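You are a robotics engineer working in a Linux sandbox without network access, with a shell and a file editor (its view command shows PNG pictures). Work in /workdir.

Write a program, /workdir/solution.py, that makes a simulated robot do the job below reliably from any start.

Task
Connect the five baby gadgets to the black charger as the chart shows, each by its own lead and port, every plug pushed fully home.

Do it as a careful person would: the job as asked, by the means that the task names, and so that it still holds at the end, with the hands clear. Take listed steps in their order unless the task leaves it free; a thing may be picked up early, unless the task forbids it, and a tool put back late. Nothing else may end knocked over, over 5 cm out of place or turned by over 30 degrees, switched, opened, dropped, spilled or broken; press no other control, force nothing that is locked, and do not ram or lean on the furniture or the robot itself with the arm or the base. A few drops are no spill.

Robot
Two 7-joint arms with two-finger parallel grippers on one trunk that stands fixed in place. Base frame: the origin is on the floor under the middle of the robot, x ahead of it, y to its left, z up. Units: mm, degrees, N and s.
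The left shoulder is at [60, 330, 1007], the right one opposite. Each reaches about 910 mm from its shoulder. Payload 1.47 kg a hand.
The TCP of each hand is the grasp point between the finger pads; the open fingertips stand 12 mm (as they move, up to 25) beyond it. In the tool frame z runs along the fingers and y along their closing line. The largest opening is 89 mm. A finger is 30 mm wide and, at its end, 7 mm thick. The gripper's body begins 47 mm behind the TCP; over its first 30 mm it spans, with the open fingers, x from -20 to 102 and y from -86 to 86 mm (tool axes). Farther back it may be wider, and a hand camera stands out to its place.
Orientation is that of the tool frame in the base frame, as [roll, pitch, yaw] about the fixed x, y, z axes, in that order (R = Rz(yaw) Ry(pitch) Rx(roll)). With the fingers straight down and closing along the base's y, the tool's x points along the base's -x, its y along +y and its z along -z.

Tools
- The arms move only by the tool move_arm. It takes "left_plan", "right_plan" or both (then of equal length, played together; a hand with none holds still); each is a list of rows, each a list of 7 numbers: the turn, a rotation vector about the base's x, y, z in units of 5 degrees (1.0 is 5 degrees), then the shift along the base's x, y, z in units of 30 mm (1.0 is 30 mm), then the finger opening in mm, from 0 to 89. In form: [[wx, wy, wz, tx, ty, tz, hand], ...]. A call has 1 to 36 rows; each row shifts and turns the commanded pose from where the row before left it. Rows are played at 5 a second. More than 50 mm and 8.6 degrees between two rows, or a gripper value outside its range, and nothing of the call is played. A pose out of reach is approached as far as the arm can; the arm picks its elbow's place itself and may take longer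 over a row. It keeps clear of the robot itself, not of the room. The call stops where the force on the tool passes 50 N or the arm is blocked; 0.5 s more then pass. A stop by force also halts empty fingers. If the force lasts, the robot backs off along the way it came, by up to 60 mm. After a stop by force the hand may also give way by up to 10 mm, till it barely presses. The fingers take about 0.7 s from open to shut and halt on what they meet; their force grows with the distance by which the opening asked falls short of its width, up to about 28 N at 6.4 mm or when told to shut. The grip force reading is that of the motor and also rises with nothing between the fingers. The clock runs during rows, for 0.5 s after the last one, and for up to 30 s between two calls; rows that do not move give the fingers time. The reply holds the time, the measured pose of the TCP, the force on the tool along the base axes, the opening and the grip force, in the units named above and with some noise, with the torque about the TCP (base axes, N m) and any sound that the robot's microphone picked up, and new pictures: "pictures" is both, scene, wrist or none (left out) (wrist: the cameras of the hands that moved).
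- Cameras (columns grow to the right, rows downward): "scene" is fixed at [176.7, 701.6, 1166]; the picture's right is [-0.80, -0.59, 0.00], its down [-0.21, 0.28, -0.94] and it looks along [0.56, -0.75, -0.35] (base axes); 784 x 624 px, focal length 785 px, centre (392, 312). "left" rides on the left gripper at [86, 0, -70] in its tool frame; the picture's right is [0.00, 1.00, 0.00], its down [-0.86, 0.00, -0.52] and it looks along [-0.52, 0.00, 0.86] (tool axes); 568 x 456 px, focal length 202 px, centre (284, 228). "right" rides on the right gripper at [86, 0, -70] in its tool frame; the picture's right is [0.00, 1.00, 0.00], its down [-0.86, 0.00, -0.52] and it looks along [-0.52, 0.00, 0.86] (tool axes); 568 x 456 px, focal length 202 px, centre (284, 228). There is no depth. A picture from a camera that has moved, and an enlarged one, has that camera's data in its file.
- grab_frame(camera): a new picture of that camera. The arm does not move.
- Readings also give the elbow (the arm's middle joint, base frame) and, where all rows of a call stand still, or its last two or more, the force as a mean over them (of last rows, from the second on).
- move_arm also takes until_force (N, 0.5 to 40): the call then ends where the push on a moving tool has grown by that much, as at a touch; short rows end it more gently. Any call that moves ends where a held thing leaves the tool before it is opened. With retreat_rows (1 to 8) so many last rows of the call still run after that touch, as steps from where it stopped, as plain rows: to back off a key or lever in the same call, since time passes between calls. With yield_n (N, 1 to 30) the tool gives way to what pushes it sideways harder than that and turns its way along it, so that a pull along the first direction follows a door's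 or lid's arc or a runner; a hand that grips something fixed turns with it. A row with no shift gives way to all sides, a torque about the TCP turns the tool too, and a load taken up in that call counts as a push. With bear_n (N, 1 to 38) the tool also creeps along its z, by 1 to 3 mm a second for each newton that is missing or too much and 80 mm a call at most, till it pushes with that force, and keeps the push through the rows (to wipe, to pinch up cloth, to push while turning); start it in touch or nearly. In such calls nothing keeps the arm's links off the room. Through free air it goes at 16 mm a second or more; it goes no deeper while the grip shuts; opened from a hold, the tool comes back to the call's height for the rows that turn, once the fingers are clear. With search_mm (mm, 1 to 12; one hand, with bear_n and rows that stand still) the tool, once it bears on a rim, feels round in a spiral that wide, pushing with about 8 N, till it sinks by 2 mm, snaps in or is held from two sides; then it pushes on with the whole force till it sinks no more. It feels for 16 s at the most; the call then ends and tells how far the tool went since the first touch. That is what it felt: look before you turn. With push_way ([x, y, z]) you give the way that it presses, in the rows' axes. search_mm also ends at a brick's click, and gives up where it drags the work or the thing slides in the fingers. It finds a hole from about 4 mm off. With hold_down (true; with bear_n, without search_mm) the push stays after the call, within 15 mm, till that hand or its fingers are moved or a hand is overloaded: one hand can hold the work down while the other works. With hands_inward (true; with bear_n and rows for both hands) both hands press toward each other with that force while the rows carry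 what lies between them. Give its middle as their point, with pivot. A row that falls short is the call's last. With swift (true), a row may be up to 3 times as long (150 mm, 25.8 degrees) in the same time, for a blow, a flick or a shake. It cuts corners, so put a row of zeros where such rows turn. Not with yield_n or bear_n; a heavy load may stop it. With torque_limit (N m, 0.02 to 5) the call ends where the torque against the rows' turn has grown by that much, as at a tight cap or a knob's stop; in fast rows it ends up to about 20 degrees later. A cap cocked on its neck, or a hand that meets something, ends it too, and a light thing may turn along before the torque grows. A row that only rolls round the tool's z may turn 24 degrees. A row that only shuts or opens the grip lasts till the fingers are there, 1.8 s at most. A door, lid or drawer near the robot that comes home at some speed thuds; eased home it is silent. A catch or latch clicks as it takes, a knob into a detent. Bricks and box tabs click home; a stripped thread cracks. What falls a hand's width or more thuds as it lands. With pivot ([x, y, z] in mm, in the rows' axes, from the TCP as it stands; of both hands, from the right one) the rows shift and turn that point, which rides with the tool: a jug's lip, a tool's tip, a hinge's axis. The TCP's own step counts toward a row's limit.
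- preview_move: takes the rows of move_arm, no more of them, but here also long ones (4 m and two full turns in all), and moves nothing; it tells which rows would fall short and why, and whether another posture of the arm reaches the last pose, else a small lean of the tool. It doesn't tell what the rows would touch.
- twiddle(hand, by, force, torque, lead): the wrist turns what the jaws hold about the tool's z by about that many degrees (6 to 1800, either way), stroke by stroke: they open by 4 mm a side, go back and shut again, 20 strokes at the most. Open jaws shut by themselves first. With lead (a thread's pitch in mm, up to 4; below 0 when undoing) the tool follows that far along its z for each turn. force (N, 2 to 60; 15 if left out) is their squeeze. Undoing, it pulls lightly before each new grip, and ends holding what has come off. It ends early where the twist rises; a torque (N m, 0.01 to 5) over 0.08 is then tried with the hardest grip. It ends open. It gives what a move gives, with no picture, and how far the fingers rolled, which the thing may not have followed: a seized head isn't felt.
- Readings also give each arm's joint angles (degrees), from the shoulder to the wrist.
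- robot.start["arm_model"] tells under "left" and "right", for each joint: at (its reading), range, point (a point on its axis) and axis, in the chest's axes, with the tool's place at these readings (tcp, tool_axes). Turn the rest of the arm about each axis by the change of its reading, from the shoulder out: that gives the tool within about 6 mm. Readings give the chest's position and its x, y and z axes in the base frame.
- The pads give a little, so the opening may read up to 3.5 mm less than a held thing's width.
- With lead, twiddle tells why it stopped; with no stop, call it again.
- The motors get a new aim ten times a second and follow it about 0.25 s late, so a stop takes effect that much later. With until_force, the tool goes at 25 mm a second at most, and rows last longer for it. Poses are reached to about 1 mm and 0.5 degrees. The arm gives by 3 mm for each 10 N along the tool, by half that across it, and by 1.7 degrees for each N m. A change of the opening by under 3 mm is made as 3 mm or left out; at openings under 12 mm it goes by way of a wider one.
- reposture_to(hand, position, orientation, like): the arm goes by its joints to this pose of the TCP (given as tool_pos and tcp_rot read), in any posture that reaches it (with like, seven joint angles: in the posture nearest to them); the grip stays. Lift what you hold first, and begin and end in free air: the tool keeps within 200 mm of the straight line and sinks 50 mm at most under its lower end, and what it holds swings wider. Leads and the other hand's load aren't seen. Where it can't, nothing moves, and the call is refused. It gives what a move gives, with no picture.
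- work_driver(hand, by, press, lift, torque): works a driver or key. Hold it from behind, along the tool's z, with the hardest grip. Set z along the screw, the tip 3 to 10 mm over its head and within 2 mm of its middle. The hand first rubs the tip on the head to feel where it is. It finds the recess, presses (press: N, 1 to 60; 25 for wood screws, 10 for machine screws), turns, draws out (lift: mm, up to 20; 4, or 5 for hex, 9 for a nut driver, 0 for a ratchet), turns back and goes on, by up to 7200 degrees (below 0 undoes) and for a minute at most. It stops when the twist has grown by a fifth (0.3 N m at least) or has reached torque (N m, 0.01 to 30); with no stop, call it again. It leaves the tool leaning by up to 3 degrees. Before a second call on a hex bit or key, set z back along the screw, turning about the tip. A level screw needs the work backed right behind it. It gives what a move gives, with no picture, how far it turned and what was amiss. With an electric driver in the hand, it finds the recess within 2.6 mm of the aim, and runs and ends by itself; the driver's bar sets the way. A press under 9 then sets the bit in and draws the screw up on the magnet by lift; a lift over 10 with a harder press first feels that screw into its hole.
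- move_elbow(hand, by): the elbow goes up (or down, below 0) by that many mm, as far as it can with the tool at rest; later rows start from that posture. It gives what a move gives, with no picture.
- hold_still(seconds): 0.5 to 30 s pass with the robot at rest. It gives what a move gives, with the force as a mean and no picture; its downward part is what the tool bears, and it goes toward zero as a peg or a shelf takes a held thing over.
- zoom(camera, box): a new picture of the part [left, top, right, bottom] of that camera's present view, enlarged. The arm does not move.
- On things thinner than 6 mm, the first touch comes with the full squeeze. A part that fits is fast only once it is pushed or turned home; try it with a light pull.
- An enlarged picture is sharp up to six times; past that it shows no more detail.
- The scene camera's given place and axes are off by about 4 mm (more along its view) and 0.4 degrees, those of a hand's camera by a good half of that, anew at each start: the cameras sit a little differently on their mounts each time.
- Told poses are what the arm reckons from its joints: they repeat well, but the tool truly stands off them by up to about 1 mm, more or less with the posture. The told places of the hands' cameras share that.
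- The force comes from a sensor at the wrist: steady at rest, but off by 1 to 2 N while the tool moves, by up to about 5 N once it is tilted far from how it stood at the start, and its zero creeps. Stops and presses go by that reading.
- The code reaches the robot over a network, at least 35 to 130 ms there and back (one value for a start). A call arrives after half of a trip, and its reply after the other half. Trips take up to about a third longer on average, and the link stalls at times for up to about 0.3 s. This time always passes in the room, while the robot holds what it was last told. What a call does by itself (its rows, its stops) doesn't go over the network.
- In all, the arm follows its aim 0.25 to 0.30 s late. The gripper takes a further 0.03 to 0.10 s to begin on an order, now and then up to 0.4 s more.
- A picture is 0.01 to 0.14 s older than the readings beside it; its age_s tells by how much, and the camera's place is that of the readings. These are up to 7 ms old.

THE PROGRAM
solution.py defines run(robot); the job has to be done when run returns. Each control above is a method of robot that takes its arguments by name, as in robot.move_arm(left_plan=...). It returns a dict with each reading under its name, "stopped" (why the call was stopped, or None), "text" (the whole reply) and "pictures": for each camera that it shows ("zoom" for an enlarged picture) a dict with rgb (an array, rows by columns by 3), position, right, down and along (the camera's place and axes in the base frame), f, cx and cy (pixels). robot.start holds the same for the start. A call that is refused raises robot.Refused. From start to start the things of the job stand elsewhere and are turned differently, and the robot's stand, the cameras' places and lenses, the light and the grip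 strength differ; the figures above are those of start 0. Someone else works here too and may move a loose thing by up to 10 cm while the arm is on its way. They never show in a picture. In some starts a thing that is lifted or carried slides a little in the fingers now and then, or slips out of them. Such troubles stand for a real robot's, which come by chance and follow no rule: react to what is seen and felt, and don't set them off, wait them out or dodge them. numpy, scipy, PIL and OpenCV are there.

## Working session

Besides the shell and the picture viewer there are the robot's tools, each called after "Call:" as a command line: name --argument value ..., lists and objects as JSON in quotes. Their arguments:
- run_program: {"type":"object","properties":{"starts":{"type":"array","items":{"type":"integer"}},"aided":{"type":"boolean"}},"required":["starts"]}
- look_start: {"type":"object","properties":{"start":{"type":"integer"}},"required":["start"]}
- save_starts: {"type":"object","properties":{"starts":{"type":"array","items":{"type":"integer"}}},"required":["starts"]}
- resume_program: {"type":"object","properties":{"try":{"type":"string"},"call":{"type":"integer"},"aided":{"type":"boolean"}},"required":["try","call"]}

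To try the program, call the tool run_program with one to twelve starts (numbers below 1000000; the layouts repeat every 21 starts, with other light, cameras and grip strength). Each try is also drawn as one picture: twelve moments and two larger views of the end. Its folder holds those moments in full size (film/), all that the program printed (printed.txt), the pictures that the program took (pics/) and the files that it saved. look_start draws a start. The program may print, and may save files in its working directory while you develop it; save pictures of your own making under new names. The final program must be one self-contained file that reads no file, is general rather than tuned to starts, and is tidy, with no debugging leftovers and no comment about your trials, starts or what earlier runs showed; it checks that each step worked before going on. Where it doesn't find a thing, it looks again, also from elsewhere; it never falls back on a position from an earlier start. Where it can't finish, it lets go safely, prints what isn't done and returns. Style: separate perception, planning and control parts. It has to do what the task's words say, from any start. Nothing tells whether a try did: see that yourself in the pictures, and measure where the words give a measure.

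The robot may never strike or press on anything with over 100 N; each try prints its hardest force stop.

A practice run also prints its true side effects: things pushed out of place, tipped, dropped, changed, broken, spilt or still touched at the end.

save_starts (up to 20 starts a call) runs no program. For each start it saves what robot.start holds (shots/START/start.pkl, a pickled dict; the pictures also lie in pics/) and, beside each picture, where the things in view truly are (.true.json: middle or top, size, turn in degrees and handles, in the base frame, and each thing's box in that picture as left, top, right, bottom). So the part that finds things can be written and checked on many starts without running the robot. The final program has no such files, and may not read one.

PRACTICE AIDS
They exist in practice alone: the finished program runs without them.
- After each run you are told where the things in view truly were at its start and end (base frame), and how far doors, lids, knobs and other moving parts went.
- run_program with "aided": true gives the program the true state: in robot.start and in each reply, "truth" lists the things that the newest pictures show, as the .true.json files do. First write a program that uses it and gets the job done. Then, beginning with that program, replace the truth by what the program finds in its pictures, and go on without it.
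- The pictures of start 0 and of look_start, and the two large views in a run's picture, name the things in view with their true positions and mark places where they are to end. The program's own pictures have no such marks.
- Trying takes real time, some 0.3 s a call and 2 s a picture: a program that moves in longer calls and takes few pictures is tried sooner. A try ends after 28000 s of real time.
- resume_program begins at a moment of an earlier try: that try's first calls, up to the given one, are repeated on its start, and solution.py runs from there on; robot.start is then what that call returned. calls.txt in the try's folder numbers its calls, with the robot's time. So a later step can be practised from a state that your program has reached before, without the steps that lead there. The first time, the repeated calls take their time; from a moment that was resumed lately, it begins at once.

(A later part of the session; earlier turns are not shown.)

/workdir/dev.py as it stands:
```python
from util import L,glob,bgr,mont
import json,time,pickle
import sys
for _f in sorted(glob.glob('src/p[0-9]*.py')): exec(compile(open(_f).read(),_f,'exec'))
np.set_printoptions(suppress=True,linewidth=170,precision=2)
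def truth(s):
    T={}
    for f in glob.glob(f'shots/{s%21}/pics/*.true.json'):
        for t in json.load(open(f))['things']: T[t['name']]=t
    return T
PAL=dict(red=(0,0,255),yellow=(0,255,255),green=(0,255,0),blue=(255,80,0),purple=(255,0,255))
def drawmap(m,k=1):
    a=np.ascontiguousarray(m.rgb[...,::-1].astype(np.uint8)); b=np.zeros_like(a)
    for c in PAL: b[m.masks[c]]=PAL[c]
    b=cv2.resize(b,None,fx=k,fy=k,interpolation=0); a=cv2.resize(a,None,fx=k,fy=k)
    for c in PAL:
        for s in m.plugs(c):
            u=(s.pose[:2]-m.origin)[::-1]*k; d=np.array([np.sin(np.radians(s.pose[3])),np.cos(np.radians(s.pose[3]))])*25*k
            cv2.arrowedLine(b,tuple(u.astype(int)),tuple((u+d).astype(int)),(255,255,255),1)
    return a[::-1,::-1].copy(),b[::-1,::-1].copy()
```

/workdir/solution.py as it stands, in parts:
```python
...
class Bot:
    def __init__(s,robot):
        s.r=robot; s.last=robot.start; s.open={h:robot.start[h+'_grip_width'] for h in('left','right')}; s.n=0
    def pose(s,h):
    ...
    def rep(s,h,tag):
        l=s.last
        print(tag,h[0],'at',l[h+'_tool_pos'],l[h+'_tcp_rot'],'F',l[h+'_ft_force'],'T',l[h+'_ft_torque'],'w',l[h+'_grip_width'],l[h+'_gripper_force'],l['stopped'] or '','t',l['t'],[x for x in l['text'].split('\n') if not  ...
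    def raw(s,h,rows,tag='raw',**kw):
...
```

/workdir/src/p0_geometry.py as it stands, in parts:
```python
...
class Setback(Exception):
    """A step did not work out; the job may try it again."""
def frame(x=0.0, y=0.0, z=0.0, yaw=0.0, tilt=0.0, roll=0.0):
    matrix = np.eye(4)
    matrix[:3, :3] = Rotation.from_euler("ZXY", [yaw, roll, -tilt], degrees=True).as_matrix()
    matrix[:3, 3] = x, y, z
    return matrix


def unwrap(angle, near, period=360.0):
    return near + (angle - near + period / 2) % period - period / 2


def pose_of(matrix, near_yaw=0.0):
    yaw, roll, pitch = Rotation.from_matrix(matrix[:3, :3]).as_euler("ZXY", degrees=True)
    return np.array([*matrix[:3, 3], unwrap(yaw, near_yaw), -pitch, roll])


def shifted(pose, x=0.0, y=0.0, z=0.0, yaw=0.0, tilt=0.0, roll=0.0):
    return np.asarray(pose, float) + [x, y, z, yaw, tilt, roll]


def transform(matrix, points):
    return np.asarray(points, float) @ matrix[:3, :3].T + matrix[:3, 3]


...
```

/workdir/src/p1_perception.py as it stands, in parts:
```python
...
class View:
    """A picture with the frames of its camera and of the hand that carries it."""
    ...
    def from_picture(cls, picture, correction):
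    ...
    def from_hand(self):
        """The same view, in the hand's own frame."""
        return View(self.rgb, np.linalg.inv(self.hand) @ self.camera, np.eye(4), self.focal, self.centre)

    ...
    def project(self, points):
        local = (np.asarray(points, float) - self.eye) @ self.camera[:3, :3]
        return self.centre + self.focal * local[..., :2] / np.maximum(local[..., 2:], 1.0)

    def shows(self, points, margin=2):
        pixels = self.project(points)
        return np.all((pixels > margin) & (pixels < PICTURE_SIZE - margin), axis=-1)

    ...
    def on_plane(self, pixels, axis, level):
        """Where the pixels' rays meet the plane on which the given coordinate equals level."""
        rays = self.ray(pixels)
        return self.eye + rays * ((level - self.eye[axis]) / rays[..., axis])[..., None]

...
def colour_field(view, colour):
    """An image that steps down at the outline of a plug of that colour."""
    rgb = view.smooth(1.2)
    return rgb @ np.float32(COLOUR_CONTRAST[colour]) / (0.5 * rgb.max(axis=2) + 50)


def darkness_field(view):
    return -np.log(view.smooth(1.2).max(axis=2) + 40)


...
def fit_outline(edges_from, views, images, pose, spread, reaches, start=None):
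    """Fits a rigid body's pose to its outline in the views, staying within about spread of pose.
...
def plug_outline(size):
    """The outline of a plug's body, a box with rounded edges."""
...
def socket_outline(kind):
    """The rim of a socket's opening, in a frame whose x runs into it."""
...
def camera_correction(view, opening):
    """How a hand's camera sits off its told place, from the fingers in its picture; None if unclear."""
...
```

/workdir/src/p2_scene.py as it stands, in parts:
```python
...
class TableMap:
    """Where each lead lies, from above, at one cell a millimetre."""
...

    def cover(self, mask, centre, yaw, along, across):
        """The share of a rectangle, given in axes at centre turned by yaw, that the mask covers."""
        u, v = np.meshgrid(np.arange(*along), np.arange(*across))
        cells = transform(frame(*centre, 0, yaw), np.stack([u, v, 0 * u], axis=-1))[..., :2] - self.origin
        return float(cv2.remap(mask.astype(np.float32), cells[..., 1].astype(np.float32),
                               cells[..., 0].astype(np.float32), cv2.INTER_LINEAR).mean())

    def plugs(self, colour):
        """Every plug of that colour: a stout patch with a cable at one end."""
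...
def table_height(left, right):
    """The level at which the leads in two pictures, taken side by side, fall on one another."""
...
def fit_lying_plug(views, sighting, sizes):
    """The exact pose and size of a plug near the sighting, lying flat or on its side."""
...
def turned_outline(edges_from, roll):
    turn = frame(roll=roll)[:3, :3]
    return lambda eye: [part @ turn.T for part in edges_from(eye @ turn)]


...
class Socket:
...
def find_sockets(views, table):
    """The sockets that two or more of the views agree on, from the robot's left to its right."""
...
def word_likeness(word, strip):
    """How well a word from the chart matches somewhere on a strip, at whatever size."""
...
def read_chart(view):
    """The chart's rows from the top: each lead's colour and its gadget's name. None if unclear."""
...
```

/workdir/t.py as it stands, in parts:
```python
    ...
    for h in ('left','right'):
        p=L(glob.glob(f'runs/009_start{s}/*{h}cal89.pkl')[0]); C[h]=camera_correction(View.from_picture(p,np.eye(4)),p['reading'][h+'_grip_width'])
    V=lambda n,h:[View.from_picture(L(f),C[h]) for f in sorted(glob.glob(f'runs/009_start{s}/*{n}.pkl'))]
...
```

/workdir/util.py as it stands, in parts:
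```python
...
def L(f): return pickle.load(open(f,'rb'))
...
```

```bash
cd /workdir; cat > src/p3_planning.py <<'E'
# ---------------------------------------------------------------------------------------------
# Planning
# ---------------------------------------------------------------------------------------------

SHOULDER = np.array([60.0, 330.0])
WRIST_BEHIND_HAND = 245.0
WRIST_REACH = 715.0
CHARGER_HEIGHT = 74.0
GADGET_HEIGHT = 165.0
PLUG_STICKS_OUT = 4.0
CARRY_HEIGHT = 92.0
STAND_OFF = 30.0


@dataclass
class Connection:
    """One plug and the socket that it belongs in."""
    colour: str
    size: str
    socket: Socket
    other_socket: Socket
    home: bool = False
    tries: int = 0

    def __str__(self):
        return f"{self.size} {self.colour} plug"


@dataclass
class Bench:
    """The table's height and the row of sockets, from the robot's left to its right."""
    table: float
    sockets: list

    @property
    def ports(self):
        return [socket for socket in self.sockets if socket.kind == "port"]

    @property
    def gadgets(self):
        return [socket for socket in self.sockets if socket.kind != "port"]

    @property
    def middle(self):
        return (self.sockets[0].position[1] + self.sockets[-1].position[1]) / 2

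    @property
    def yaw(self):
        x, y, _ = np.transpose([socket.position for socket in self.sockets])
        return -np.degrees(np.arctan(np.polyfit(y, x, 1)[0]))

    def face(self, y):
        """How far ahead the fronts of the gadgets stand."""
        x, ys, _ = np.transpose([socket.position for socket in self.sockets[::-1]])
        return np.interp(y, ys, x)

    def clearance(self, points):
        """The least distance by which points stay in front of the gadgets or above them."""
        x, y, z = np.transpose(points)
        over_charger = np.abs(y - self.ports[2].position[1]) < 108
        top = self.table + np.where(over_charger, CHARGER_HEIGHT, GADGET_HEIGHT)
        return np.maximum(self.face(y) - x, z - top).min()


@dataclass
class Grasp:
    pose: np.ndarray
    opening: float
    cost: float
    on_table: bool = True

    def raised(self, by):
        up = frame(yaw=self.pose[3], roll=self.pose[5])[:3, 2]
        return shifted(self.pose, *(by * up))


def assign_sockets(chart, bench):
    """The ten connections that the chart asks for; None if its names can't be told apart."""
    likeness = np.array([[word_likeness(word, socket.label) for socket in bench.gadgets] for _, word in chart])
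    rows, columns = linear_sum_assignment(-likeness)
    note("likeness", columns, likeness[rows, columns])  #DEV
    if np.sort(likeness[rows, columns])[1] < 0.6:
        return None
    connections = []
    for (colour, _), port, column in zip(chart, bench.ports, columns):
        gadget = bench.gadgets[column]
        connections += [Connection(colour, "large", port, gadget), Connection(colour, "small", gadget, port)]
    return connections


def hand_hull(opening):
    """The outermost points of a hand, in its own frame."""
    half = opening / 2
    profile = [(15, half + 7, -25), (15, half + 18, 20), (12, half + 28, 28), (12, half + 37, 35),
               (12, 0.5 * half + 50, 38), (12, 0.6 * half + 57, 41), (20, 53, 47), (20, 53, 110)]
    points = [(fore * x, side * y, z) for x, y, z in profile for fore in (1, -1) for side in (1, -1)]
    return np.array(points + [(x, side * 20, z) for x, z in ((58, 80), (-108, 63)) for side in (1, -1)], float)


def pose_around(plug, opening, tilt, lean, aside, floor):
    """The hand's pose with the plug between its fingers and their lowest corner at floor."""
    turn = frame(tilt=tilt)
    front = transform(turn, (FINGER_HALF_WIDTH, 0, -FINGER_REACH))
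    offset = frame(PLUG_LENGTH / 2 - PLUG_STICKS_OUT - front[0], aside, -front[2], tilt=tilt)
    hand = frame(*plug) @ frame(roll=lean) @ offset
    lowest = transform(hand, hand_hull(opening)[:4])[:, 2].min()
    up = (frame(*plug) @ frame(roll=lean))[:3, 2]
    return shifted(pose_of(hand, plug[3]), *(up * (floor - lowest) / up[2]))


def plan_grasp(plug, width, tilt, bench, cables):
    """The best way to put the fingers round a plug, clear of the gadgets and of other cables."""
    options = []
    for lean in (0, 4, -4, 8, -8, 12, -12, 16, -16, 20, -20, 25, -25, 30, -30):
        for play, aside in ((12, 0), (8, 0), (5, 0), (10, 3), (10, -3)):
            for raised in (False, True):
                opening = width + play + 6 * abs(np.sin(np.radians(lean)))
                pose = pose_around(plug, opening, tilt, lean, aside, bench.table + 0.7 + raised * CABLE_THICKNESS)
                hand = frame(*pose)
                if bench.clearance(transform(hand, hand_hull(opening))) < 2.5:
                    continue
                x, y, z = transform(np.linalg.inv(hand), cables).T
                under = (np.abs(x) < FINGER_HALF_WIDTH + 1) & (np.abs(y) < opening / 2 + FINGER_THICKNESS + 1)
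                trapped = np.sum(under & (z > -FINGER_REACH - 0.2))
                cost = 0.25 * abs(lean) + 0.15 * (12 - play + 2 * abs(aside)) + 4 * raised + min(0.5 * trapped, 12)
                options.append(Grasp(pose, opening, cost, not raised))
    return min(options, key=lambda grasp: grasp.cost, default=None)


def foreign_cables(table_map, colour, plug):
    """Points on the tops of all cables near a plug, save the plug itself and its own tail."""
    tops = []
    for other in LEAD_COLOURS:
        points = table_map.points(other)
        points = np.column_stack([points, np.full(len(points), table_map.table + CABLE_THICKNESS)])
        x, y, _ = transform(np.linalg.inv(frame(*plug[:4])), points).T
        own = (other == colour) & (np.abs(y) < 14)
        tops.append(points[(np.hypot(x, y) < 50) & ~own])
    return np.concatenate(tops)


def plug_in_socket(socket, yaw, gap):
    """The frame of a plug that is lined up with the socket, with that gap before its body."""
    return frame(*socket.position, yaw) @ frame(-PLUG_LENGTH / 2 - gap)


def unwound_yaw(connection, yaw):
    """The plug's yaw, counted so that turning it to zero lays its cable in a plain bow."""
    side = np.sign(connection.socket.position[1] - connection.other_socket.position[1])
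    return unwrap(yaw, 45 * side)


def strain(side, pose):
    """How hard an arm finds a pose: 0 where it is easy, about 1 and more at its limits."""
    wrist = transform(frame(*pose), (0, 0, WRIST_BEHIND_HAND))[:2] - SHOULDER * [1, side]
    last_joint = side * (pose[3] - np.degrees(np.arctan2(wrist[1], wrist[0]))) - 180
    return max(np.linalg.norm(wrist) - WRIST_REACH + 50, 0) / 50 + max(abs(last_joint) - 170, 0) / 40


def ways_to_reach(poses):
    """(side, whole turns added to each yaw) for doing these poses in a row, the easiest first."""
    ways = [(sum(strain(side, shifted(pose, yaw=turn)) for pose in poses)
             - 1e-4 * side * np.mean([pose[1] for pose in poses]), side, turn)
            for side in (1, -1) for turn in (-360, 0, 360)]
    return [(side, turn) for cost, side, turn in sorted(ways) if cost < 2 * len(poses)]


def carry_path(grasp, goal, bench):
    """From a grasp up, over what is plugged in already, and down to the goal before a socket."""
    height = bench.table + CARRY_HEIGHT
    lifted = grasp.raised(25)
    high = np.array([min(lifted[0], bench.face(lifted[1]) - 80), lifted[1], height, *lifted[3:]])
    return [lifted, high, np.array([goal[0] - 10, goal[1], height, *goal[3:]]), goal]


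E
cat > src/p4_control.py <<'E'
# ---------------------------------------------------------------------------------------------
# Control
# ---------------------------------------------------------------------------------------------

# The most that a row shifts and turns.
BRISK, CAREFUL, SLOW, CREEP, ROUGH_PREVIEW = (42, 8.2), (24, 7), (6, 3), (2, 1), (120, 45)
ROWS_PER_CALL = 36


def rows_between(start, end, opening, count):
    frames = [frame(*pose) for pose in np.linspace(start, end, count + 1)]
    return [[*(Rotation.from_matrix(b[:3, :3] @ a[:3, :3].T).as_rotvec(degrees=True) / 5).tolist(),
             *((b[:3, 3] - a[:3, 3]) / 30).tolist(), float(opening)] for a, b in zip(frames, frames[1:])]


def row_count(start, end, pace):
    change = np.subtract(end, start)
    return int(max(1, np.ceil(np.linalg.norm(change[:3]) / pace[0]), np.ceil(np.abs(change[3:]).sum() / pace[1])))


class Arm:
    """One arm with its gripper and camera."""

    def __init__(self, robot, name):
        self.robot, self.name = robot, name
        self.side = 1 if name == "left" else -1
        self.correction = np.eye(4)
        self.opening = WIDE_OPEN
        self.reply = robot.start
        self.pose = np.zeros(6)
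        self.take_bearing()

    def read(self, quantity):
        return np.array(self.reply[f"{self.name}_{quantity}"], float)

    def measured(self, near_yaw):
        matrix = frame(*self.read("tool_pos"))
        matrix[:3, :3] = Rotation.from_euler("xyz", self.read("tcp_rot"), degrees=True).as_matrix() @ TOOL_TO_HAND
        return pose_of(matrix, near_yaw)

    def take_bearing(self):
        """Sets the pose from the readings, with the yaw counted as the last joint is wound."""
        self.pose = self.measured(self.side * (self.read("joint angles")[6] + 180))

    def rows(self, path, pace, opening):
        rows = []
        for start, end in zip([self.pose, *path], path):
            rows += rows_between(start, end, opening, row_count(start, end, pace))
        return rows

    def still_rows(self, count):
        return [[0.0] * 6 + [float(self.opening)]] * count

    def arrived(self, goal):
        """Takes over the outcome of a move to the goal; tells whether the hand got there."""
        off = np.abs(self.measured(goal[3]) - goal)
        if self.reply["stopped"] or off[:3].max() > 4 or off[3:].max() > 3:
            note("  short", self.name, np.array(goal), self.measured(goal[3]), self.reply["stopped"], self.read("ft_force"), self.read("joint angles"))  #DEV
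            self.take_bearing()
            return False
        self.pose = np.array(goal, float)
        return True

    def play(self, rows, **options):
        for first in range(0, len(rows), ROWS_PER_CALL):
            self.reply = self.robot.move_arm(**{f"{self.name}_plan": rows[first:first + ROWS_PER_CALL]}, **options)
            if self.reply["stopped"]:
                break

    def move(self, *path, pace=BRISK, opening=None, settle=0):
        self.opening = self.opening if opening is None else opening
        self.play(self.rows(path, pace, self.opening) + self.still_rows(settle))
        if not self.arrived(path[-1]):
            raise Setback(f"the {self.name} hand did not get where it should")

    def feel(self, goal, force, pace):
        """Moves toward the goal till something pushes back; tells whether anything did."""
        self.play(self.rows([goal], pace, self.opening), until_force=force)
        return not self.arrived(goal)

    def grip(self, opening):
        self.opening = opening
        self.play(self.still_rows(2))
        return float(self.read("grip_width"))

    def can_follow(self, *path):
        rows = self.rows(path, ROUGH_PREVIEW, self.opening)
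        try:
            text = self.robot.preview_move(**{f"{self.name}_plan": rows})["text"]
        except self.robot.Refused as refusal:
            note("  preview refused", refusal)  #DEV
            return False
        if "fall short" in text: note("  preview", self.name, text[:260])  #DEV
        return "fall short" not in text

    def reposture(self, pose):
        """Goes to the pose by the joints, into the plain posture with the elbow up."""
        hand = frame(*pose)
        wrist = transform(hand, (0, 0, WRIST_BEHIND_HAND))[:2] - SHOULDER * [1, self.side]
        inward = -self.side * np.degrees(np.arctan2(wrist[1], wrist[0]))
        like = [inward + 10, 20, -10, 105, 0, 55, np.clip(self.side * pose[3] + inward - 180, -170, 170)]
        orientation = Rotation.from_matrix(hand[:3, :3] @ TOOL_TO_HAND).as_euler("xyz", degrees=True)
        try:
            self.reply = self.robot.reposture_to(hand=self.name, position=[float(v) for v in pose[:3]],
                                                 orientation=orientation.tolist(), like=[float(v) for v in like])
        except self.robot.Refused as refusal:
            note("  reposture refused", refusal)  #DEV
            return False
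        note("  reposture", self.name, self.read("joint angles"), self.reply["t"])  #DEV
        self.take_bearing()
        return True

    def look(self, point=None, zoom=1.0):
        """A picture from the hand's camera, enlarged about a point of the room."""
        if point is None:
            picture = self.robot.grab_frame(camera=self.name)["pictures"][self.name]
        else:
            whole = self.robot.start["pictures"][self.name]
            camera = frame(*self.pose) @ self.correction @ CAMERA_MOUNT
            middle = View(None, camera, None, whole["f"], np.array([whole["cx"], whole["cy"]])).project(point)
            half = PICTURE_SIZE / zoom / 2
            middle = np.clip(middle, half, PICTURE_SIZE - half)
            box = [int(round(edge)) for edge in (*(middle - half), *(middle + half))]
            picture = self.robot.zoom(camera=self.name, box=box)["pictures"]["zoom"]
        return View.from_picture(picture, self.correction)

    def look_closely(self, point, zoom):
        """As look, for a hand at rest, whose pose is then taken from the picture's data."""
        view = self.look(point, zoom)
        note("    off", pose_of(view.hand, self.pose[3]) - self.pose)  #DEV
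        self.pose = pose_of(view.hand, self.pose[3])
        return view


def move_together(goals, settle=0):
    """Moves each arm of {arm: pose} at once; gives the arms that did not arrive."""
    count = max(row_count(arm.pose, goal, BRISK) for arm, goal in goals.items())
    plans = {arm: rows_between(arm.pose, goal, arm.opening, count) + arm.still_rows(settle)
             for arm, goal in goals.items()}
    robot = next(iter(goals)).robot
    for first in range(0, count + settle, ROWS_PER_CALL):
        reply = robot.move_arm(**{f"{arm.name}_plan": rows[first:first + ROWS_PER_CALL] for arm, rows in plans.items()})
        if reply["stopped"]:
            break
    for arm in goals:
        arm.reply = reply
    return [arm for arm, goal in goals.items() if not arm.arrived(goal)]


E
cat > src/p5_job.py <<'E'
# ---------------------------------------------------------------------------------------------
# The job
# ---------------------------------------------------------------------------------------------

class Job:
    def __init__(self, robot):
        self.robot = robot
        self.arms = {1: Arm(robot, "left"), -1: Arm(robot, "right")}
        self.bench = None
        self.connections = []

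    # Getting to know the table

    def place_hands(self, poses, settle=0):
        """Brings the hands of {side: pose} to these poses in free air, however their yaw is wound."""
        goals = {}
        for side, pose in poses.items():
            arm = self.arms[side]
            goal = shifted(pose, yaw=unwrap(pose[3], arm.pose[3]) - pose[3])
            goals[arm] = goal if strain(side, goal) < 0.6 else np.array(pose, float)
        for arm in move_together(goals, settle):
            if not arm.reposture(poses[arm.side]):
                raise Setback(f"the {arm.name} hand can't reach its lookout")

    def get_bearings(self):
        """Checks the cameras against the fingers and finds the height of the table."""
        height = min(arm.pose[2] for arm in self.arms.values()) - 40
        unchecked, table = list(self.arms.values()), None
        for ahead, aside in ((550, 210), (510, 150), (590, 270), (550, 100)):
            for side, arm in self.arms.items():
                arm.reposture(np.array([ahead, side * aside, height, 0, -20, 0]))
            self.place_hands({side: (ahead, side * aside, height, 0, -20, 0) for side in self.arms}, settle=1)
            for arm in list(unchecked):
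                view = arm.look(transform(frame(*arm.pose), (0, 0, 5)), 2.25)
                correction = camera_correction(view, float(arm.read("grip_width")))
                note("correction", arm.name, None if correction is None else pose_of(correction)); dump("cal", view=view, op=arm.read("grip_width"))  #DEV
                if correction is not None:
                    arm.correction = correction
                    unchecked.remove(arm)
            table = table_height(*(arm.look() for arm in self.arms.values()))
            note("table", table)  #DEV
            if table is not None and not unchecked:
                return table
        raise Setback("the leads or the fingers could not be made out")

    def scan_row(self, table, ahead, middle):
        """Finds all ten sockets from a few places along the row."""
        for back, shift in ((0, 0), (35, 40), (-25, -40)):
            views = []
            for step in (-140, 0, 140):
                self.place_hands({side: (ahead - 115 - back, middle + shift + side * 210 + step, table + 190, 0, 12, 0)
                                  for side in self.arms}, settle=1)
                views += [arm.look((ahead, arm.pose[1], table + 10), 2.0) for arm in self.arms.values()]
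            sockets = find_sockets(views, table)
            note("sockets", *[(k.kind[0], k.position.round(1).tolist()) for k in sockets]); dump("row", views=views, table=table)  #DEV
            bench = Bench(table, sockets)
            if len(bench.ports) == 5 and len(bench.gadgets) == 5:
                bench.table = np.mean([socket.position[2] for socket in sockets]) - SOCKET_HEIGHT
                return bench
            if sockets:
                ahead = np.median([socket.position[0] for socket in sockets])
        raise Setback("not all sockets were found")

    def make_room(self, arm, poses):
        """Moves the other hand out of the way of these poses."""
        other = self.arms[-arm.side]
        nearest = max(other.side * pose[1] for pose in poses)
        if other.side * other.pose[1] < nearest + 290:
            self.place_hands({other.side: self.lookout(other.side, other.side * (nearest + 300))})

    def lookout(self, side, y=None):
        y = self.bench.middle + side * 250 if y is None else y
        return np.array([self.bench.face(y) - 50, y, self.bench.table + 230, 0, -5, 0])

    def seat(self, socket):
        """Slides a gadget, or the charger, back till it stands square against the rail."""
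        x, y, _ = socket.position
        arm = self.arms[1 if y > 0 else -1]
        before = np.array([x - 42, y, self.bench.table + 49, unwrap(0, arm.pose[3]), 25, 0])
        above = shifted(before, x=-25, z=40)
        self.make_room(arm, [before])
        arm.move(shifted(above, z=max(arm.pose[2] - above[2] - 60, 0)), above, before, opening=40)
        seated = arm.feel(shifted(before, x=70), 11, (4, 1))
        note("  seat", socket.position, seated, arm.pose, arm.read("ft_force"), arm.reply["t"])  #DEV
        arm.move(shifted(arm.pose, x=-12), above)
        return seated

    def seat_all(self):
        things = sorted([self.bench.ports[2], *self.bench.gadgets], key=lambda socket: -socket.position[1])
        for side, arm in self.arms.items():
            for socket in things[::-side]:
                if side == (1 if socket.position[1] > 0 else -1):
                    self.seat(socket)
            arm.move(shifted(arm.pose, z=100), opening=WIDE_OPEN)

    def read_connections(self):
        arm, bench = self.arms[1], self.bench
        y = bench.ports[2].position[1]
        for aside, up, tilt in ((70, 330, 42), (130, 350, 45), (20, 310, 48)):
            pose = np.array([bench.face(y) - 75, y + aside, bench.table + up, 0, tilt, 0])
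            self.make_room(arm, [pose])
            self.place_hands({1: pose})
            view = arm.look((bench.face(y) + 190, y, bench.table + 220), 2.0)
            dump("chart", view=view)  #DEV
            chart = read_chart(view)
            connections = chart and assign_sockets(chart, bench)
            if connections:
                return connections
        raise Setback("the chart could not be read")

    def survey(self):
        """Maps the leads on the table and matches the loose plugs to the open connections."""
        bench = self.bench
        self.place_hands({side: self.lookout(side) for side in self.arms})
        views = [arm.look((bench.face(arm.pose[1]) - 120, arm.pose[1] + aside, bench.table), 2.4)
                 for arm in self.arms.values() for aside in (-150, 150)]
        face = bench.face(bench.middle)
        table_map = TableMap(views, bench.table, (face - 260, bench.middle - 560), (face - 4, bench.middle + 560))
        loose = []
        for colour in LEAD_COLOURS:
            waiting = [c for c in self.connections if c.colour == colour and not c.home]
            plugged = [c.socket for c in self.connections if c.colour == colour and c.home]
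            seen = [s for s in table_map.plugs(colour) if not any(table_map.shadows(s, k.position - [14, 0, 0]) for k in plugged)]
            seen.sort(key=lambda sighting: -sighting.breadth)
            loose += zip(waiting, seen)
        note("survey", *[f"{c.size[0]}{c.colour[0]}{s.pose[[0, 1, 3]].round().tolist()}" for c, s in loose]); dump("survey", views=views, bench=bench, connections=self.connections)  #DEV
        return table_map, loose

    # One plug

    def choose_arm(self, path):
        for side, turn in ways_to_reach(path[1:]):
            arm = self.arms[side]
            wound = [shifted(pose, yaw=turn) for pose in path]
            self.make_room(arm, wound)
            if arm.can_follow(*wound):
                return arm, turn
        raise Setback("neither arm reaches")

    def pick(self, connection, sighting, table_map):
        bench, colour = self.bench, connection.colour
        tilt = 10 if connection.size == "large" else 15
        plug = sighting.pose.copy()
        plug[3] = unwound_yaw(connection, plug[3])
        width = PLUG_WIDTH[connection.size]
        grasp = plan_grasp(plug, width, tilt, bench, foreign_cables(table_map, colour, plug))
        if grasp is None:
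            raise Setback("no room for the hand")
        held = np.linalg.inv(frame(*grasp.pose)) @ frame(*plug)
        goal = pose_of(plug_in_socket(connection.socket, bench.yaw, STAND_OFF + 10) @ np.linalg.inv(held))
        arm, turn = self.choose_arm([grasp.raised(170), grasp.pose, *carry_path(grasp, goal, bench), shifted(goal, x=STAND_OFF + 14)])
        note("pick", connection, arm.name, turn, grasp)  #DEV
        plug[3] += turn
        grasp.pose[3] += turn
        arm.move(shifted(grasp.raised(110), z=60), grasp.raised(110), opening=50, settle=1)
        views = [arm.look(plug[:3], 3.6)]
        near = TableMap(views, bench.table, plug[:2] - 60, np.minimum(plug[:2] + 60, (bench.face(plug[1]) - 3, np.inf)))
        seen = [s for s in near.plugs(colour) if np.linalg.norm(s.pose[:2] - plug[:2]) < 25]
        if not seen:
            dump("lost", views=views, plug=plug, colour=colour, bench=bench)  #DEV
            raise Setback("the plug is no longer there")
        sighting = seen[0]
        sighting.pose[3] = unwrap(sighting.pose[3], plug[3], 180)
        for last in (False, True):
            fits = fit_lying_plug(views, sighting, PLUG_WIDTH)
            note("  fits", *[f"{s:.2f} {z} {r} {p.round(1).tolist()}" for s, z, r, p in fits[:2]]); dump("lying", views=views, sighting=sighting, bench=bench, fits=fits)  #DEV
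            support, size, roll, plug = fits[0]
            width = PLUG_THICKNESS if roll else PLUG_WIDTH[size]
            grasp = plan_grasp(plug, width, tilt, bench, foreign_cables(near, colour, plug))
            if grasp is None:
                raise Setback("no room for the hand")
            if not last:
                arm.move(grasp.raised(22), opening=grasp.opening + 6, settle=2)
                views.append(arm.look_closely(plug[:3], 6.0))
        if size != connection.size or (roll and connection.socket.kind != "round"):
            raise Setback(f"the plug is {size} with roll {roll}")
        arm.move(grasp.raised(16), opening=grasp.opening, pace=CAREFUL)
        arm.move(grasp.raised(6), pace=SLOW)
        if grasp.on_table:
            touched = arm.feel(grasp.raised(-3), 4, CREEP)
            note("  touch", touched, arm.pose[2] - grasp.pose[2], arm.read("ft_force"), grasp)  #DEV
            arm.move(shifted(arm.pose, z=0.6), pace=CREEP)
        else:
            touched = arm.feel(grasp.pose, 4, CREEP)
            note("  high", touched, arm.pose[2] - grasp.pose[2], arm.read("ft_force"), grasp)  #DEV
        closed = arm.grip(0.0)
        view = arm.look_closely(plug[:3], 6.0)
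        outline = turned_outline(plug_outline(size), roll)
        before = pose_of(np.linalg.inv(view.hand) @ frame(*plug))
        expected = before * [1, 0, 1, 0, 1, 0.5]
        held, support = fit_outline(outline, [view.from_hand()], [colour_field(view, colour)], expected, (0.6, 1, 0.8, 2, 1.5, 8), (2.5, 1.5, 1, 0.7))
        note("  grip", closed, width, "before", before, "held", held, support, arm.reply["t"]); dump("grip", view=view, colour=colour, size=size, roll=roll, before=before, closed=closed)  #DEV
        if not -1.5 < closed - width < 2.8:
            arm.grip(grasp.opening + 4)
            raise Setback("the fingers did not close on the plug alone")
        return arm, grasp, outline, held, turn

    def line_up(self, arm, connection, outline, held):
        socket = connection.socket
        plug = transform(frame(*arm.pose), held[:3])
        view = arm.look_closely(0.6 * plug + 0.4 * socket.position, 4.6)
        now, support = fit_outline(outline, [view.from_hand()], [colour_field(view, connection.colour)], held, (1, 0.5, 1, 1, 2, 4), (3, 2, 1, 0.7))
        found, clear = fit_outline(socket_outline(socket.kind), [view], [darkness_field(view)], (*socket.position, self.bench.yaw, 0, 0), (0.05, 3, 2, 0.05, 0.05, 0.05), (2.5, 1.5, 0.8, 0.6))
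        note("  line up", now - held, round(support, 2), "socket", found[:3] - socket.position, round(clear, 2), arm.read("grip_width"), arm.read("ft_force")); dump("front", view=view, connection=connection, held=held, now=now, found=found)  #DEV
        return now, Socket(found[:3], socket.kind)

    def connect(self, connection, sighting, table_map):
        bench = self.bench
        arm, grasp, outline, held, turn = self.pick(connection, sighting, table_map)
        tip = TIP_LENGTH[connection.socket.kind]

        def hand_for(socket, gap):
            return pose_of(plug_in_socket(socket, bench.yaw, gap) @ np.linalg.inv(frame(*held)), turn)

        arm.move(*carry_path(grasp, hand_for(connection.socket, tip + STAND_OFF), bench), pace=CAREFUL, settle=2)
        held, socket = self.line_up(arm, connection, outline, held)
        arm.move(hand_for(socket, tip + 2), pace=SLOW, settle=1)
        mark("before push")  #DEV
        way = frame(yaw=bench.yaw)[:3, 0]
        arm.play(arm.still_rows(10), bear_n=24, search_mm=4, push_way=way.tolist())
        note("  push", arm.measured(turn) - hand_for(socket, 0), arm.read("ft_force"), arm.read("grip_width"), extra(arm.reply))  #DEV
        connection.home = "snap" in arm.reply["text"]
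        arm.take_bearing()
        dump("in", view=arm.look(socket.position - [14, 0, 0], 6.0), connection=connection, held=held, socket=socket)  #DEV
        arm.grip(float(arm.read("grip_width")) + 8)
        arm.move(pose_of(frame(*arm.pose) @ frame(z=25), turn), pace=CAREFUL, settle=1)
        dump("out", view=arm.look(socket.position - [14, 0, 0], 6.0), connection=connection, socket=socket)  #DEV
        arm.move(shifted(arm.pose, x=-20, z=80))
        connection.home = True

    def prepare(self):
        table = self.get_bearings()
        self.bench = self.scan_row(table, 690, 0)
        self.seat_all()
        self.bench = self.scan_row(self.bench.table, max(s.position[0] for s in self.bench.sockets), self.bench.middle)
        self.connections = self.read_connections()

    def work(self):
        while True:
            checkpoint(self)  #DEV
            table_map, loose = self.survey()
            loose = [(c, s) for c, s in loose if c.tries < 2]
            if not loose:
                break
            order = ["ly", "lr", "sy", "sr", "sb", "lb", "sg", "lg", "sp", "lp"]  #DEV
            connection, sighting = min(loose, key=lambda pair: (pair[0].tries, order.index(pair[0].size[0] + pair[0].colour[0])))
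            connection.tries += 1
            try:
                self.connect(connection, sighting, table_map)
            except Setback as setback:
                print(f"{connection}: {setback}")
                for arm in self.arms.values():
                    if arm.pose[2] < self.bench.table + 150:
                        arm.grip(max(30, arm.opening))
                        arm.move(shifted(arm.pose, x=-15, z=110))
            for arm in self.arms.values():
                arm.opening = WIDE_OPEN


def run(robot):
    job = Job(robot)
    if not restore(job):  #DEV
        job.prepare()
    job.work()
E
python - <<'E'
s=open('/workdir/src/p2_scene.py').read()
s=s.replace('''    def cover(self, mask''','''    def shadows(self, sighting, point):
        """Whether the sighting is where a thing held up at that point shows in the map."""
        return any(np.linalg.norm(view.on_plane(view.project(point), 2, self.table + 5)[:2] - sighting.pose[:2]) < 18
                   for view in self.views if view.shows(point))

    def cover(self, mask''')
open('/workdir/src/p2_scene.py','w').write(s)
E
cat > src/devtail.py <<'E'


import pickle as _pk, io as _io, sys as _sys, base64 as _b64, traceback as _tb
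np.set_printoptions(suppress=True, linewidth=250, precision=1)
_S = dict(n=0, calls=0, t=0)
def _plain(o):
    if isinstance(o, (list, tuple)): return [_plain(x) for x in o]
    if isinstance(o, dict): return {k: _plain(v) for k, v in o.items()}
    if isinstance(o, View): return dict(_c='View', **{**vars(o), 'rgb': cv2.imencode('.png', o.rgb, [cv2.IMWRITE_PNG_COMPRESSION, 1])[1]})
    if hasattr(o, '__dataclass_fields__'): return dict(_c=type(o).__name__, **_plain(vars(o)))
    return o
def note(*a):
    with open('log.txt', 'a') as f: print(f"[{_S['calls']} {_S['t']:.0f}s]", *[round(x, 2) if isinstance(x, float) else x for x in a], file=f)
def mark(s): note('  @', s)
def dump(name, **k):
    _S['n'] += 1; _pk.dump(_plain(k), open('d%03d_%s.pkl' % (_S['n'], name), 'wb')); note('    dump', _S['n'], name)
def extra(r): return [x for x in r['text'].split('\n') if not x.startswith(('left_', 'right_', 'chest', 't:'))]
def _state(job):
    ix = lambda k: [i for i, s in enumerate(job.bench.sockets) if s is k][0]
    return dict(corr={s: a.correction.tolist() for s, a in job.arms.items()}, table=float(job.bench.table), sockets=[(s.position.tolist(), s.kind) for s in job.bench.sockets],
                conn=[(c.colour, c.size, ix(c.socket), ix(c.other_socket), c.home, c.tries) for c in job.connections])
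def checkpoint(job):
    with open('states.txt', 'a') as f: print(_S['calls'], repr(_state(job)), file=f)
    note('== checkpoint')
def restore(job):
    if RESUME is None: return False
    for s, c in RESUME['corr'].items(): job.arms[s].correction = np.array(c)
    job.bench = Bench(RESUME['table'], [Socket(np.array(p), k) for p, k in RESUME['sockets']]); so = job.bench.sockets
    job.connections = [Connection(c, z, so[i], so[j], h, 0) for c, z, i, j, h, t in RESUME['conn']]
    return True
class _Proxy:
    def __init__(s, r): s._r = r; s.start = dict(r.start); s.Refused = r.Refused
    def __getattr__(s, n):
        f = getattr(s._r, n)
        def g(**k):
            try: r = f(**k)
            finally: _S['calls'] += 1
            _S['t'] = r.get('t', _S['t']) or _S['t']
            if 'heard' in r.get('text', ''): note('  HEARD', [x for x in r['text'].split('\n') if 'heard' in x])
            return r
        return g
_run = run
_print = print
def print(*a, **k):
    if 'file' not in k: note('PRINT', *a)
    _print(*a, **k)
def run(robot):
    p = _Proxy(robot)
    if RESUME is not None:
        p.start['pictures'] = {h: dict(f=202.2, cx=284.0, cy=228.0) for h in ('left', 'right')}
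        if 'left_tool_pos' not in p.start: p.start.update({k: v for k, v in robot.hold_still(seconds=0.5).items() if k != 'pictures'})
    try: _run(p)
    except Exception:
        note(_tb.format_exc()); raise
E
cat > build.py <<'E'
import sys,glob,re
core=''.join(open(f).read() for f in sorted(glob.glob('src/p[0-9]*.py')))
a=sys.argv[1:]
if a and a[0]=='final':
    out=''.join(l for l in core.splitlines(True) if not l.rstrip().endswith('#DEV'))
else:
    res='None'
    if len(a)>=2:
        res=[l for l in open(f'runs/{a[0]}/states.txt') if l.split()[0]==a[1]][0].split(' ',1)[1]
    out=core+open('src/devtail.py').read()+f'\nRESUME={res}\n'
    if len(a)>=3: out+=open(a[2]).read()
compile(out,'solution.py','exec'); open('solution.py','w').write(out); print(len(out.splitlines()),'lines')
E
cat >> dev.py <<'E'
def note(*a): pass
def _un(o):
    if isinstance(o,list): return [_un(x) for x in o]
    if isinstance(o,dict):
        d={k:_un(v) for k,v in o.items() if k!='_c'}
        if o.get('_c')=='View': d['rgb']=cv2.imdecode(d['rgb'],1)
        if '_c' in o:
            x=object.__new__(globals()[o['_c']]); vars(x).update(d); return x
        return d
    return o
def D(run,n=None):
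    if n is not None: run=glob.glob(f'runs/{run}*/d{n:03d}_*.pkl')[0]
    return _un(L(run))
def up(v,gamma=1):
    im=v.rgb[::-1,::-1,::-1].copy()
    return im if gamma==1 else (255*(im/255.)**gamma).astype(np.uint8)
def overlay(v,edges,pose,col=(255,255,255),im=None):
    im=up(v,0.75) if im is None else im
    B=frame(*pose); P=edges(transform(np.linalg.inv(B),v.eye))[0]
    for u in PICTURE_SIZE-v.project(transform(B,P))-0.5: cv2.circle(im,tuple(np.round(u*16).astype(int)),14,col,-1,cv2.LINE_AA,4)
    return im
E
python build.py
```

```text
1161 lines
```

Call:
run_program --starts '[0,4]' --aided true

```text
start 0: the program ran to its end; ended at 530 s after 366 calls; force stops 0; side effects: none; picture: runs/010_start0/film.png
truly, at the start (base frame, mm): yellow lead middle [674.0, 219.0, 743.0]; large yellow plug middle [679.0, 71.0, 746.0], turned -178.0 degrees; small yellow plug middle [669.0, 365.0, 746.0], turned 2.0 degrees; blue lead middle [623.0, 118.0, 743.0]; large blue plug middle [644.0, -93.0, 746.0], turned -173.0 degrees; small blue plug middle [596.0, 329.0, 746.0], turned 11.0 degrees; green lead middle [573.0, -4.0, 744.0]; large green plug middle [575.0, 207.0, 746.0], turned 7.0 degrees; small green plug middle [550.0, -214.0, 746.0], turned 174.0 degrees; red lead middle [655.0, -162.0, 743.0]; large red plug middle [679.0, -17.0, 746.0], turned -9.0 degrees; small red plug middle [631.0, -308.0, 746.0], turned 171.0 degrees; purple lead middle [562.0, -75.0, 743.0]; large purple plug middle [559.0, 148.0, 746.0], turned 1.0 degrees; small purple plug middle [566.0, -296.0, 746.0], turned 180.0 degrees; sound machine middle [759.0, 249.0, 781.0], turned -88.0 degrees
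truly, at the end (base frame, mm): yellow lead middle [639.0, 200.0, 760.0]; large yellow plug middle [719.0, 154.0, 776.0], turned -84.0 degrees; small yellow plug middle [713.0, 244.0, 775.0], turned -93.0 degrees; blue lead middle [629.0, 239.0, 758.0]; large blue plug middle [724.0, 119.0, 777.0], turned -91.0 degrees; small blue plug middle [723.0, 358.0, 778.0], turned -90.0 degrees; green lead middle [636.0, -57.0, 757.0]; large green plug middle [724.0, 81.0, 778.0], turned -90.0 degrees; small green plug middle [714.0, -202.0, 775.0], turned -92.0 degrees; red lead middle [649.0, -17.0, 764.0]; large red plug middle [724.0, 42.0, 777.0], turned -89.0 degrees; small red plug middle [720.0, -85.0, 778.0], turned -90.0 degrees; purple lead middle [636.0, -150.0, 757.0]; large purple plug middle [724.0, 4.0, 778.0], turned -88.0 degrees; small purple plug middle [713.0, -309.0, 773.0], turned -94.0 degrees; stroller fan middle [772.0, -203.0, 820.0], turned -90.0 degrees
small yellow plug: the left hand did not get where it should
large blue plug: the left hand did not get where it should
small green plug: the right hand did not get where it should
large green plug: the fingers did not close on the plug alone
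small purple plug: the right hand did not get where it should
small yellow plug: the plug is no longer there
small purple plug: no room for the hand

start 4: the program ran to its end; ended at 457 s after 339 calls; force stops 1, the hardest at 50 N; side effects: none; picture: runs/010_start4/film.png
truly, at the start (base frame, mm): yellow lead middle [635.0, 171.0, 743.0]; large yellow plug middle [644.0, 24.0, 746.0], turned -176.0 degrees; small yellow plug middle [626.0, 317.0, 746.0], turned 4.0 degrees; blue lead middle [607.0, -26.0, 743.0]; large blue plug middle [596.0, -238.0, 746.0], turned 177.0 degrees; small blue plug middle [618.0, 187.0, 746.0], turned -3.0 degrees; green lead middle [541.0, -39.0, 743.0]; large green plug middle [526.0, 173.0, 746.0], turned 5.0 degrees; small green plug middle [552.0, -250.0, 746.0], turned -177.0 degrees; red lead middle [636.0, -190.0, 743.0]; large red plug middle [642.0, -43.0, 746.0], turned -2.0 degrees; small red plug middle [630.0, -338.0, 746.0], turned 178.0 degrees; purple lead middle [534.0, -204.0, 743.0]; large purple plug middle [525.0, 19.0, 746.0], turned 3.0 degrees; small purple plug middle [541.0, -425.0, 746.0], turned -178.0 degrees; sound machine middle [726.0, 202.0, 781.0], turned -90.0 degrees
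truly, at the end (base frame, mm): yellow lead middle [621.0, 355.0, 788.0]; large yellow plug middle [642.0, 258.0, 777.0], turned -113.0 degrees; small yellow plug middle [663.0, 335.0, 777.0], turned -129.0 degrees; blue lead middle [640.0, 61.0, 745.0]; large blue plug middle [615.0, -49.0, 746.0], turned 100.0 degrees; small blue plug middle [585.0, 228.0, 746.0], turned -14.0 degrees; green lead middle [641.0, -101.0, 755.0]; large green plug middle [744.0, 74.0, 746.0], turned -35.0 degrees; small green plug middle [666.0, -246.0, 775.0], turned -97.0 degrees; red lead middle [628.0, -73.0, 755.0]; large red plug middle [727.0, -22.0, 747.0], turned -110.0 degrees; small red plug middle [670.0, -143.0, 777.0], turned -92.0 degrees; purple lead middle [611.0, -194.0, 761.0]; large purple plug middle [727.0, -48.0, 747.0], turned -74.0 degrees; small purple plug middle [673.0, -353.0, 777.0], turned -95.0 degrees; stroller fan middle [723.0, -250.0, 820.0], turned -93.0 degrees
large red plug: the left hand did not get where it should
large blue plug: the right hand did not get where it should
small green plug: the right hand did not get where it should
large blue plug: no room for the hand
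small green plug: no room for the hand
```

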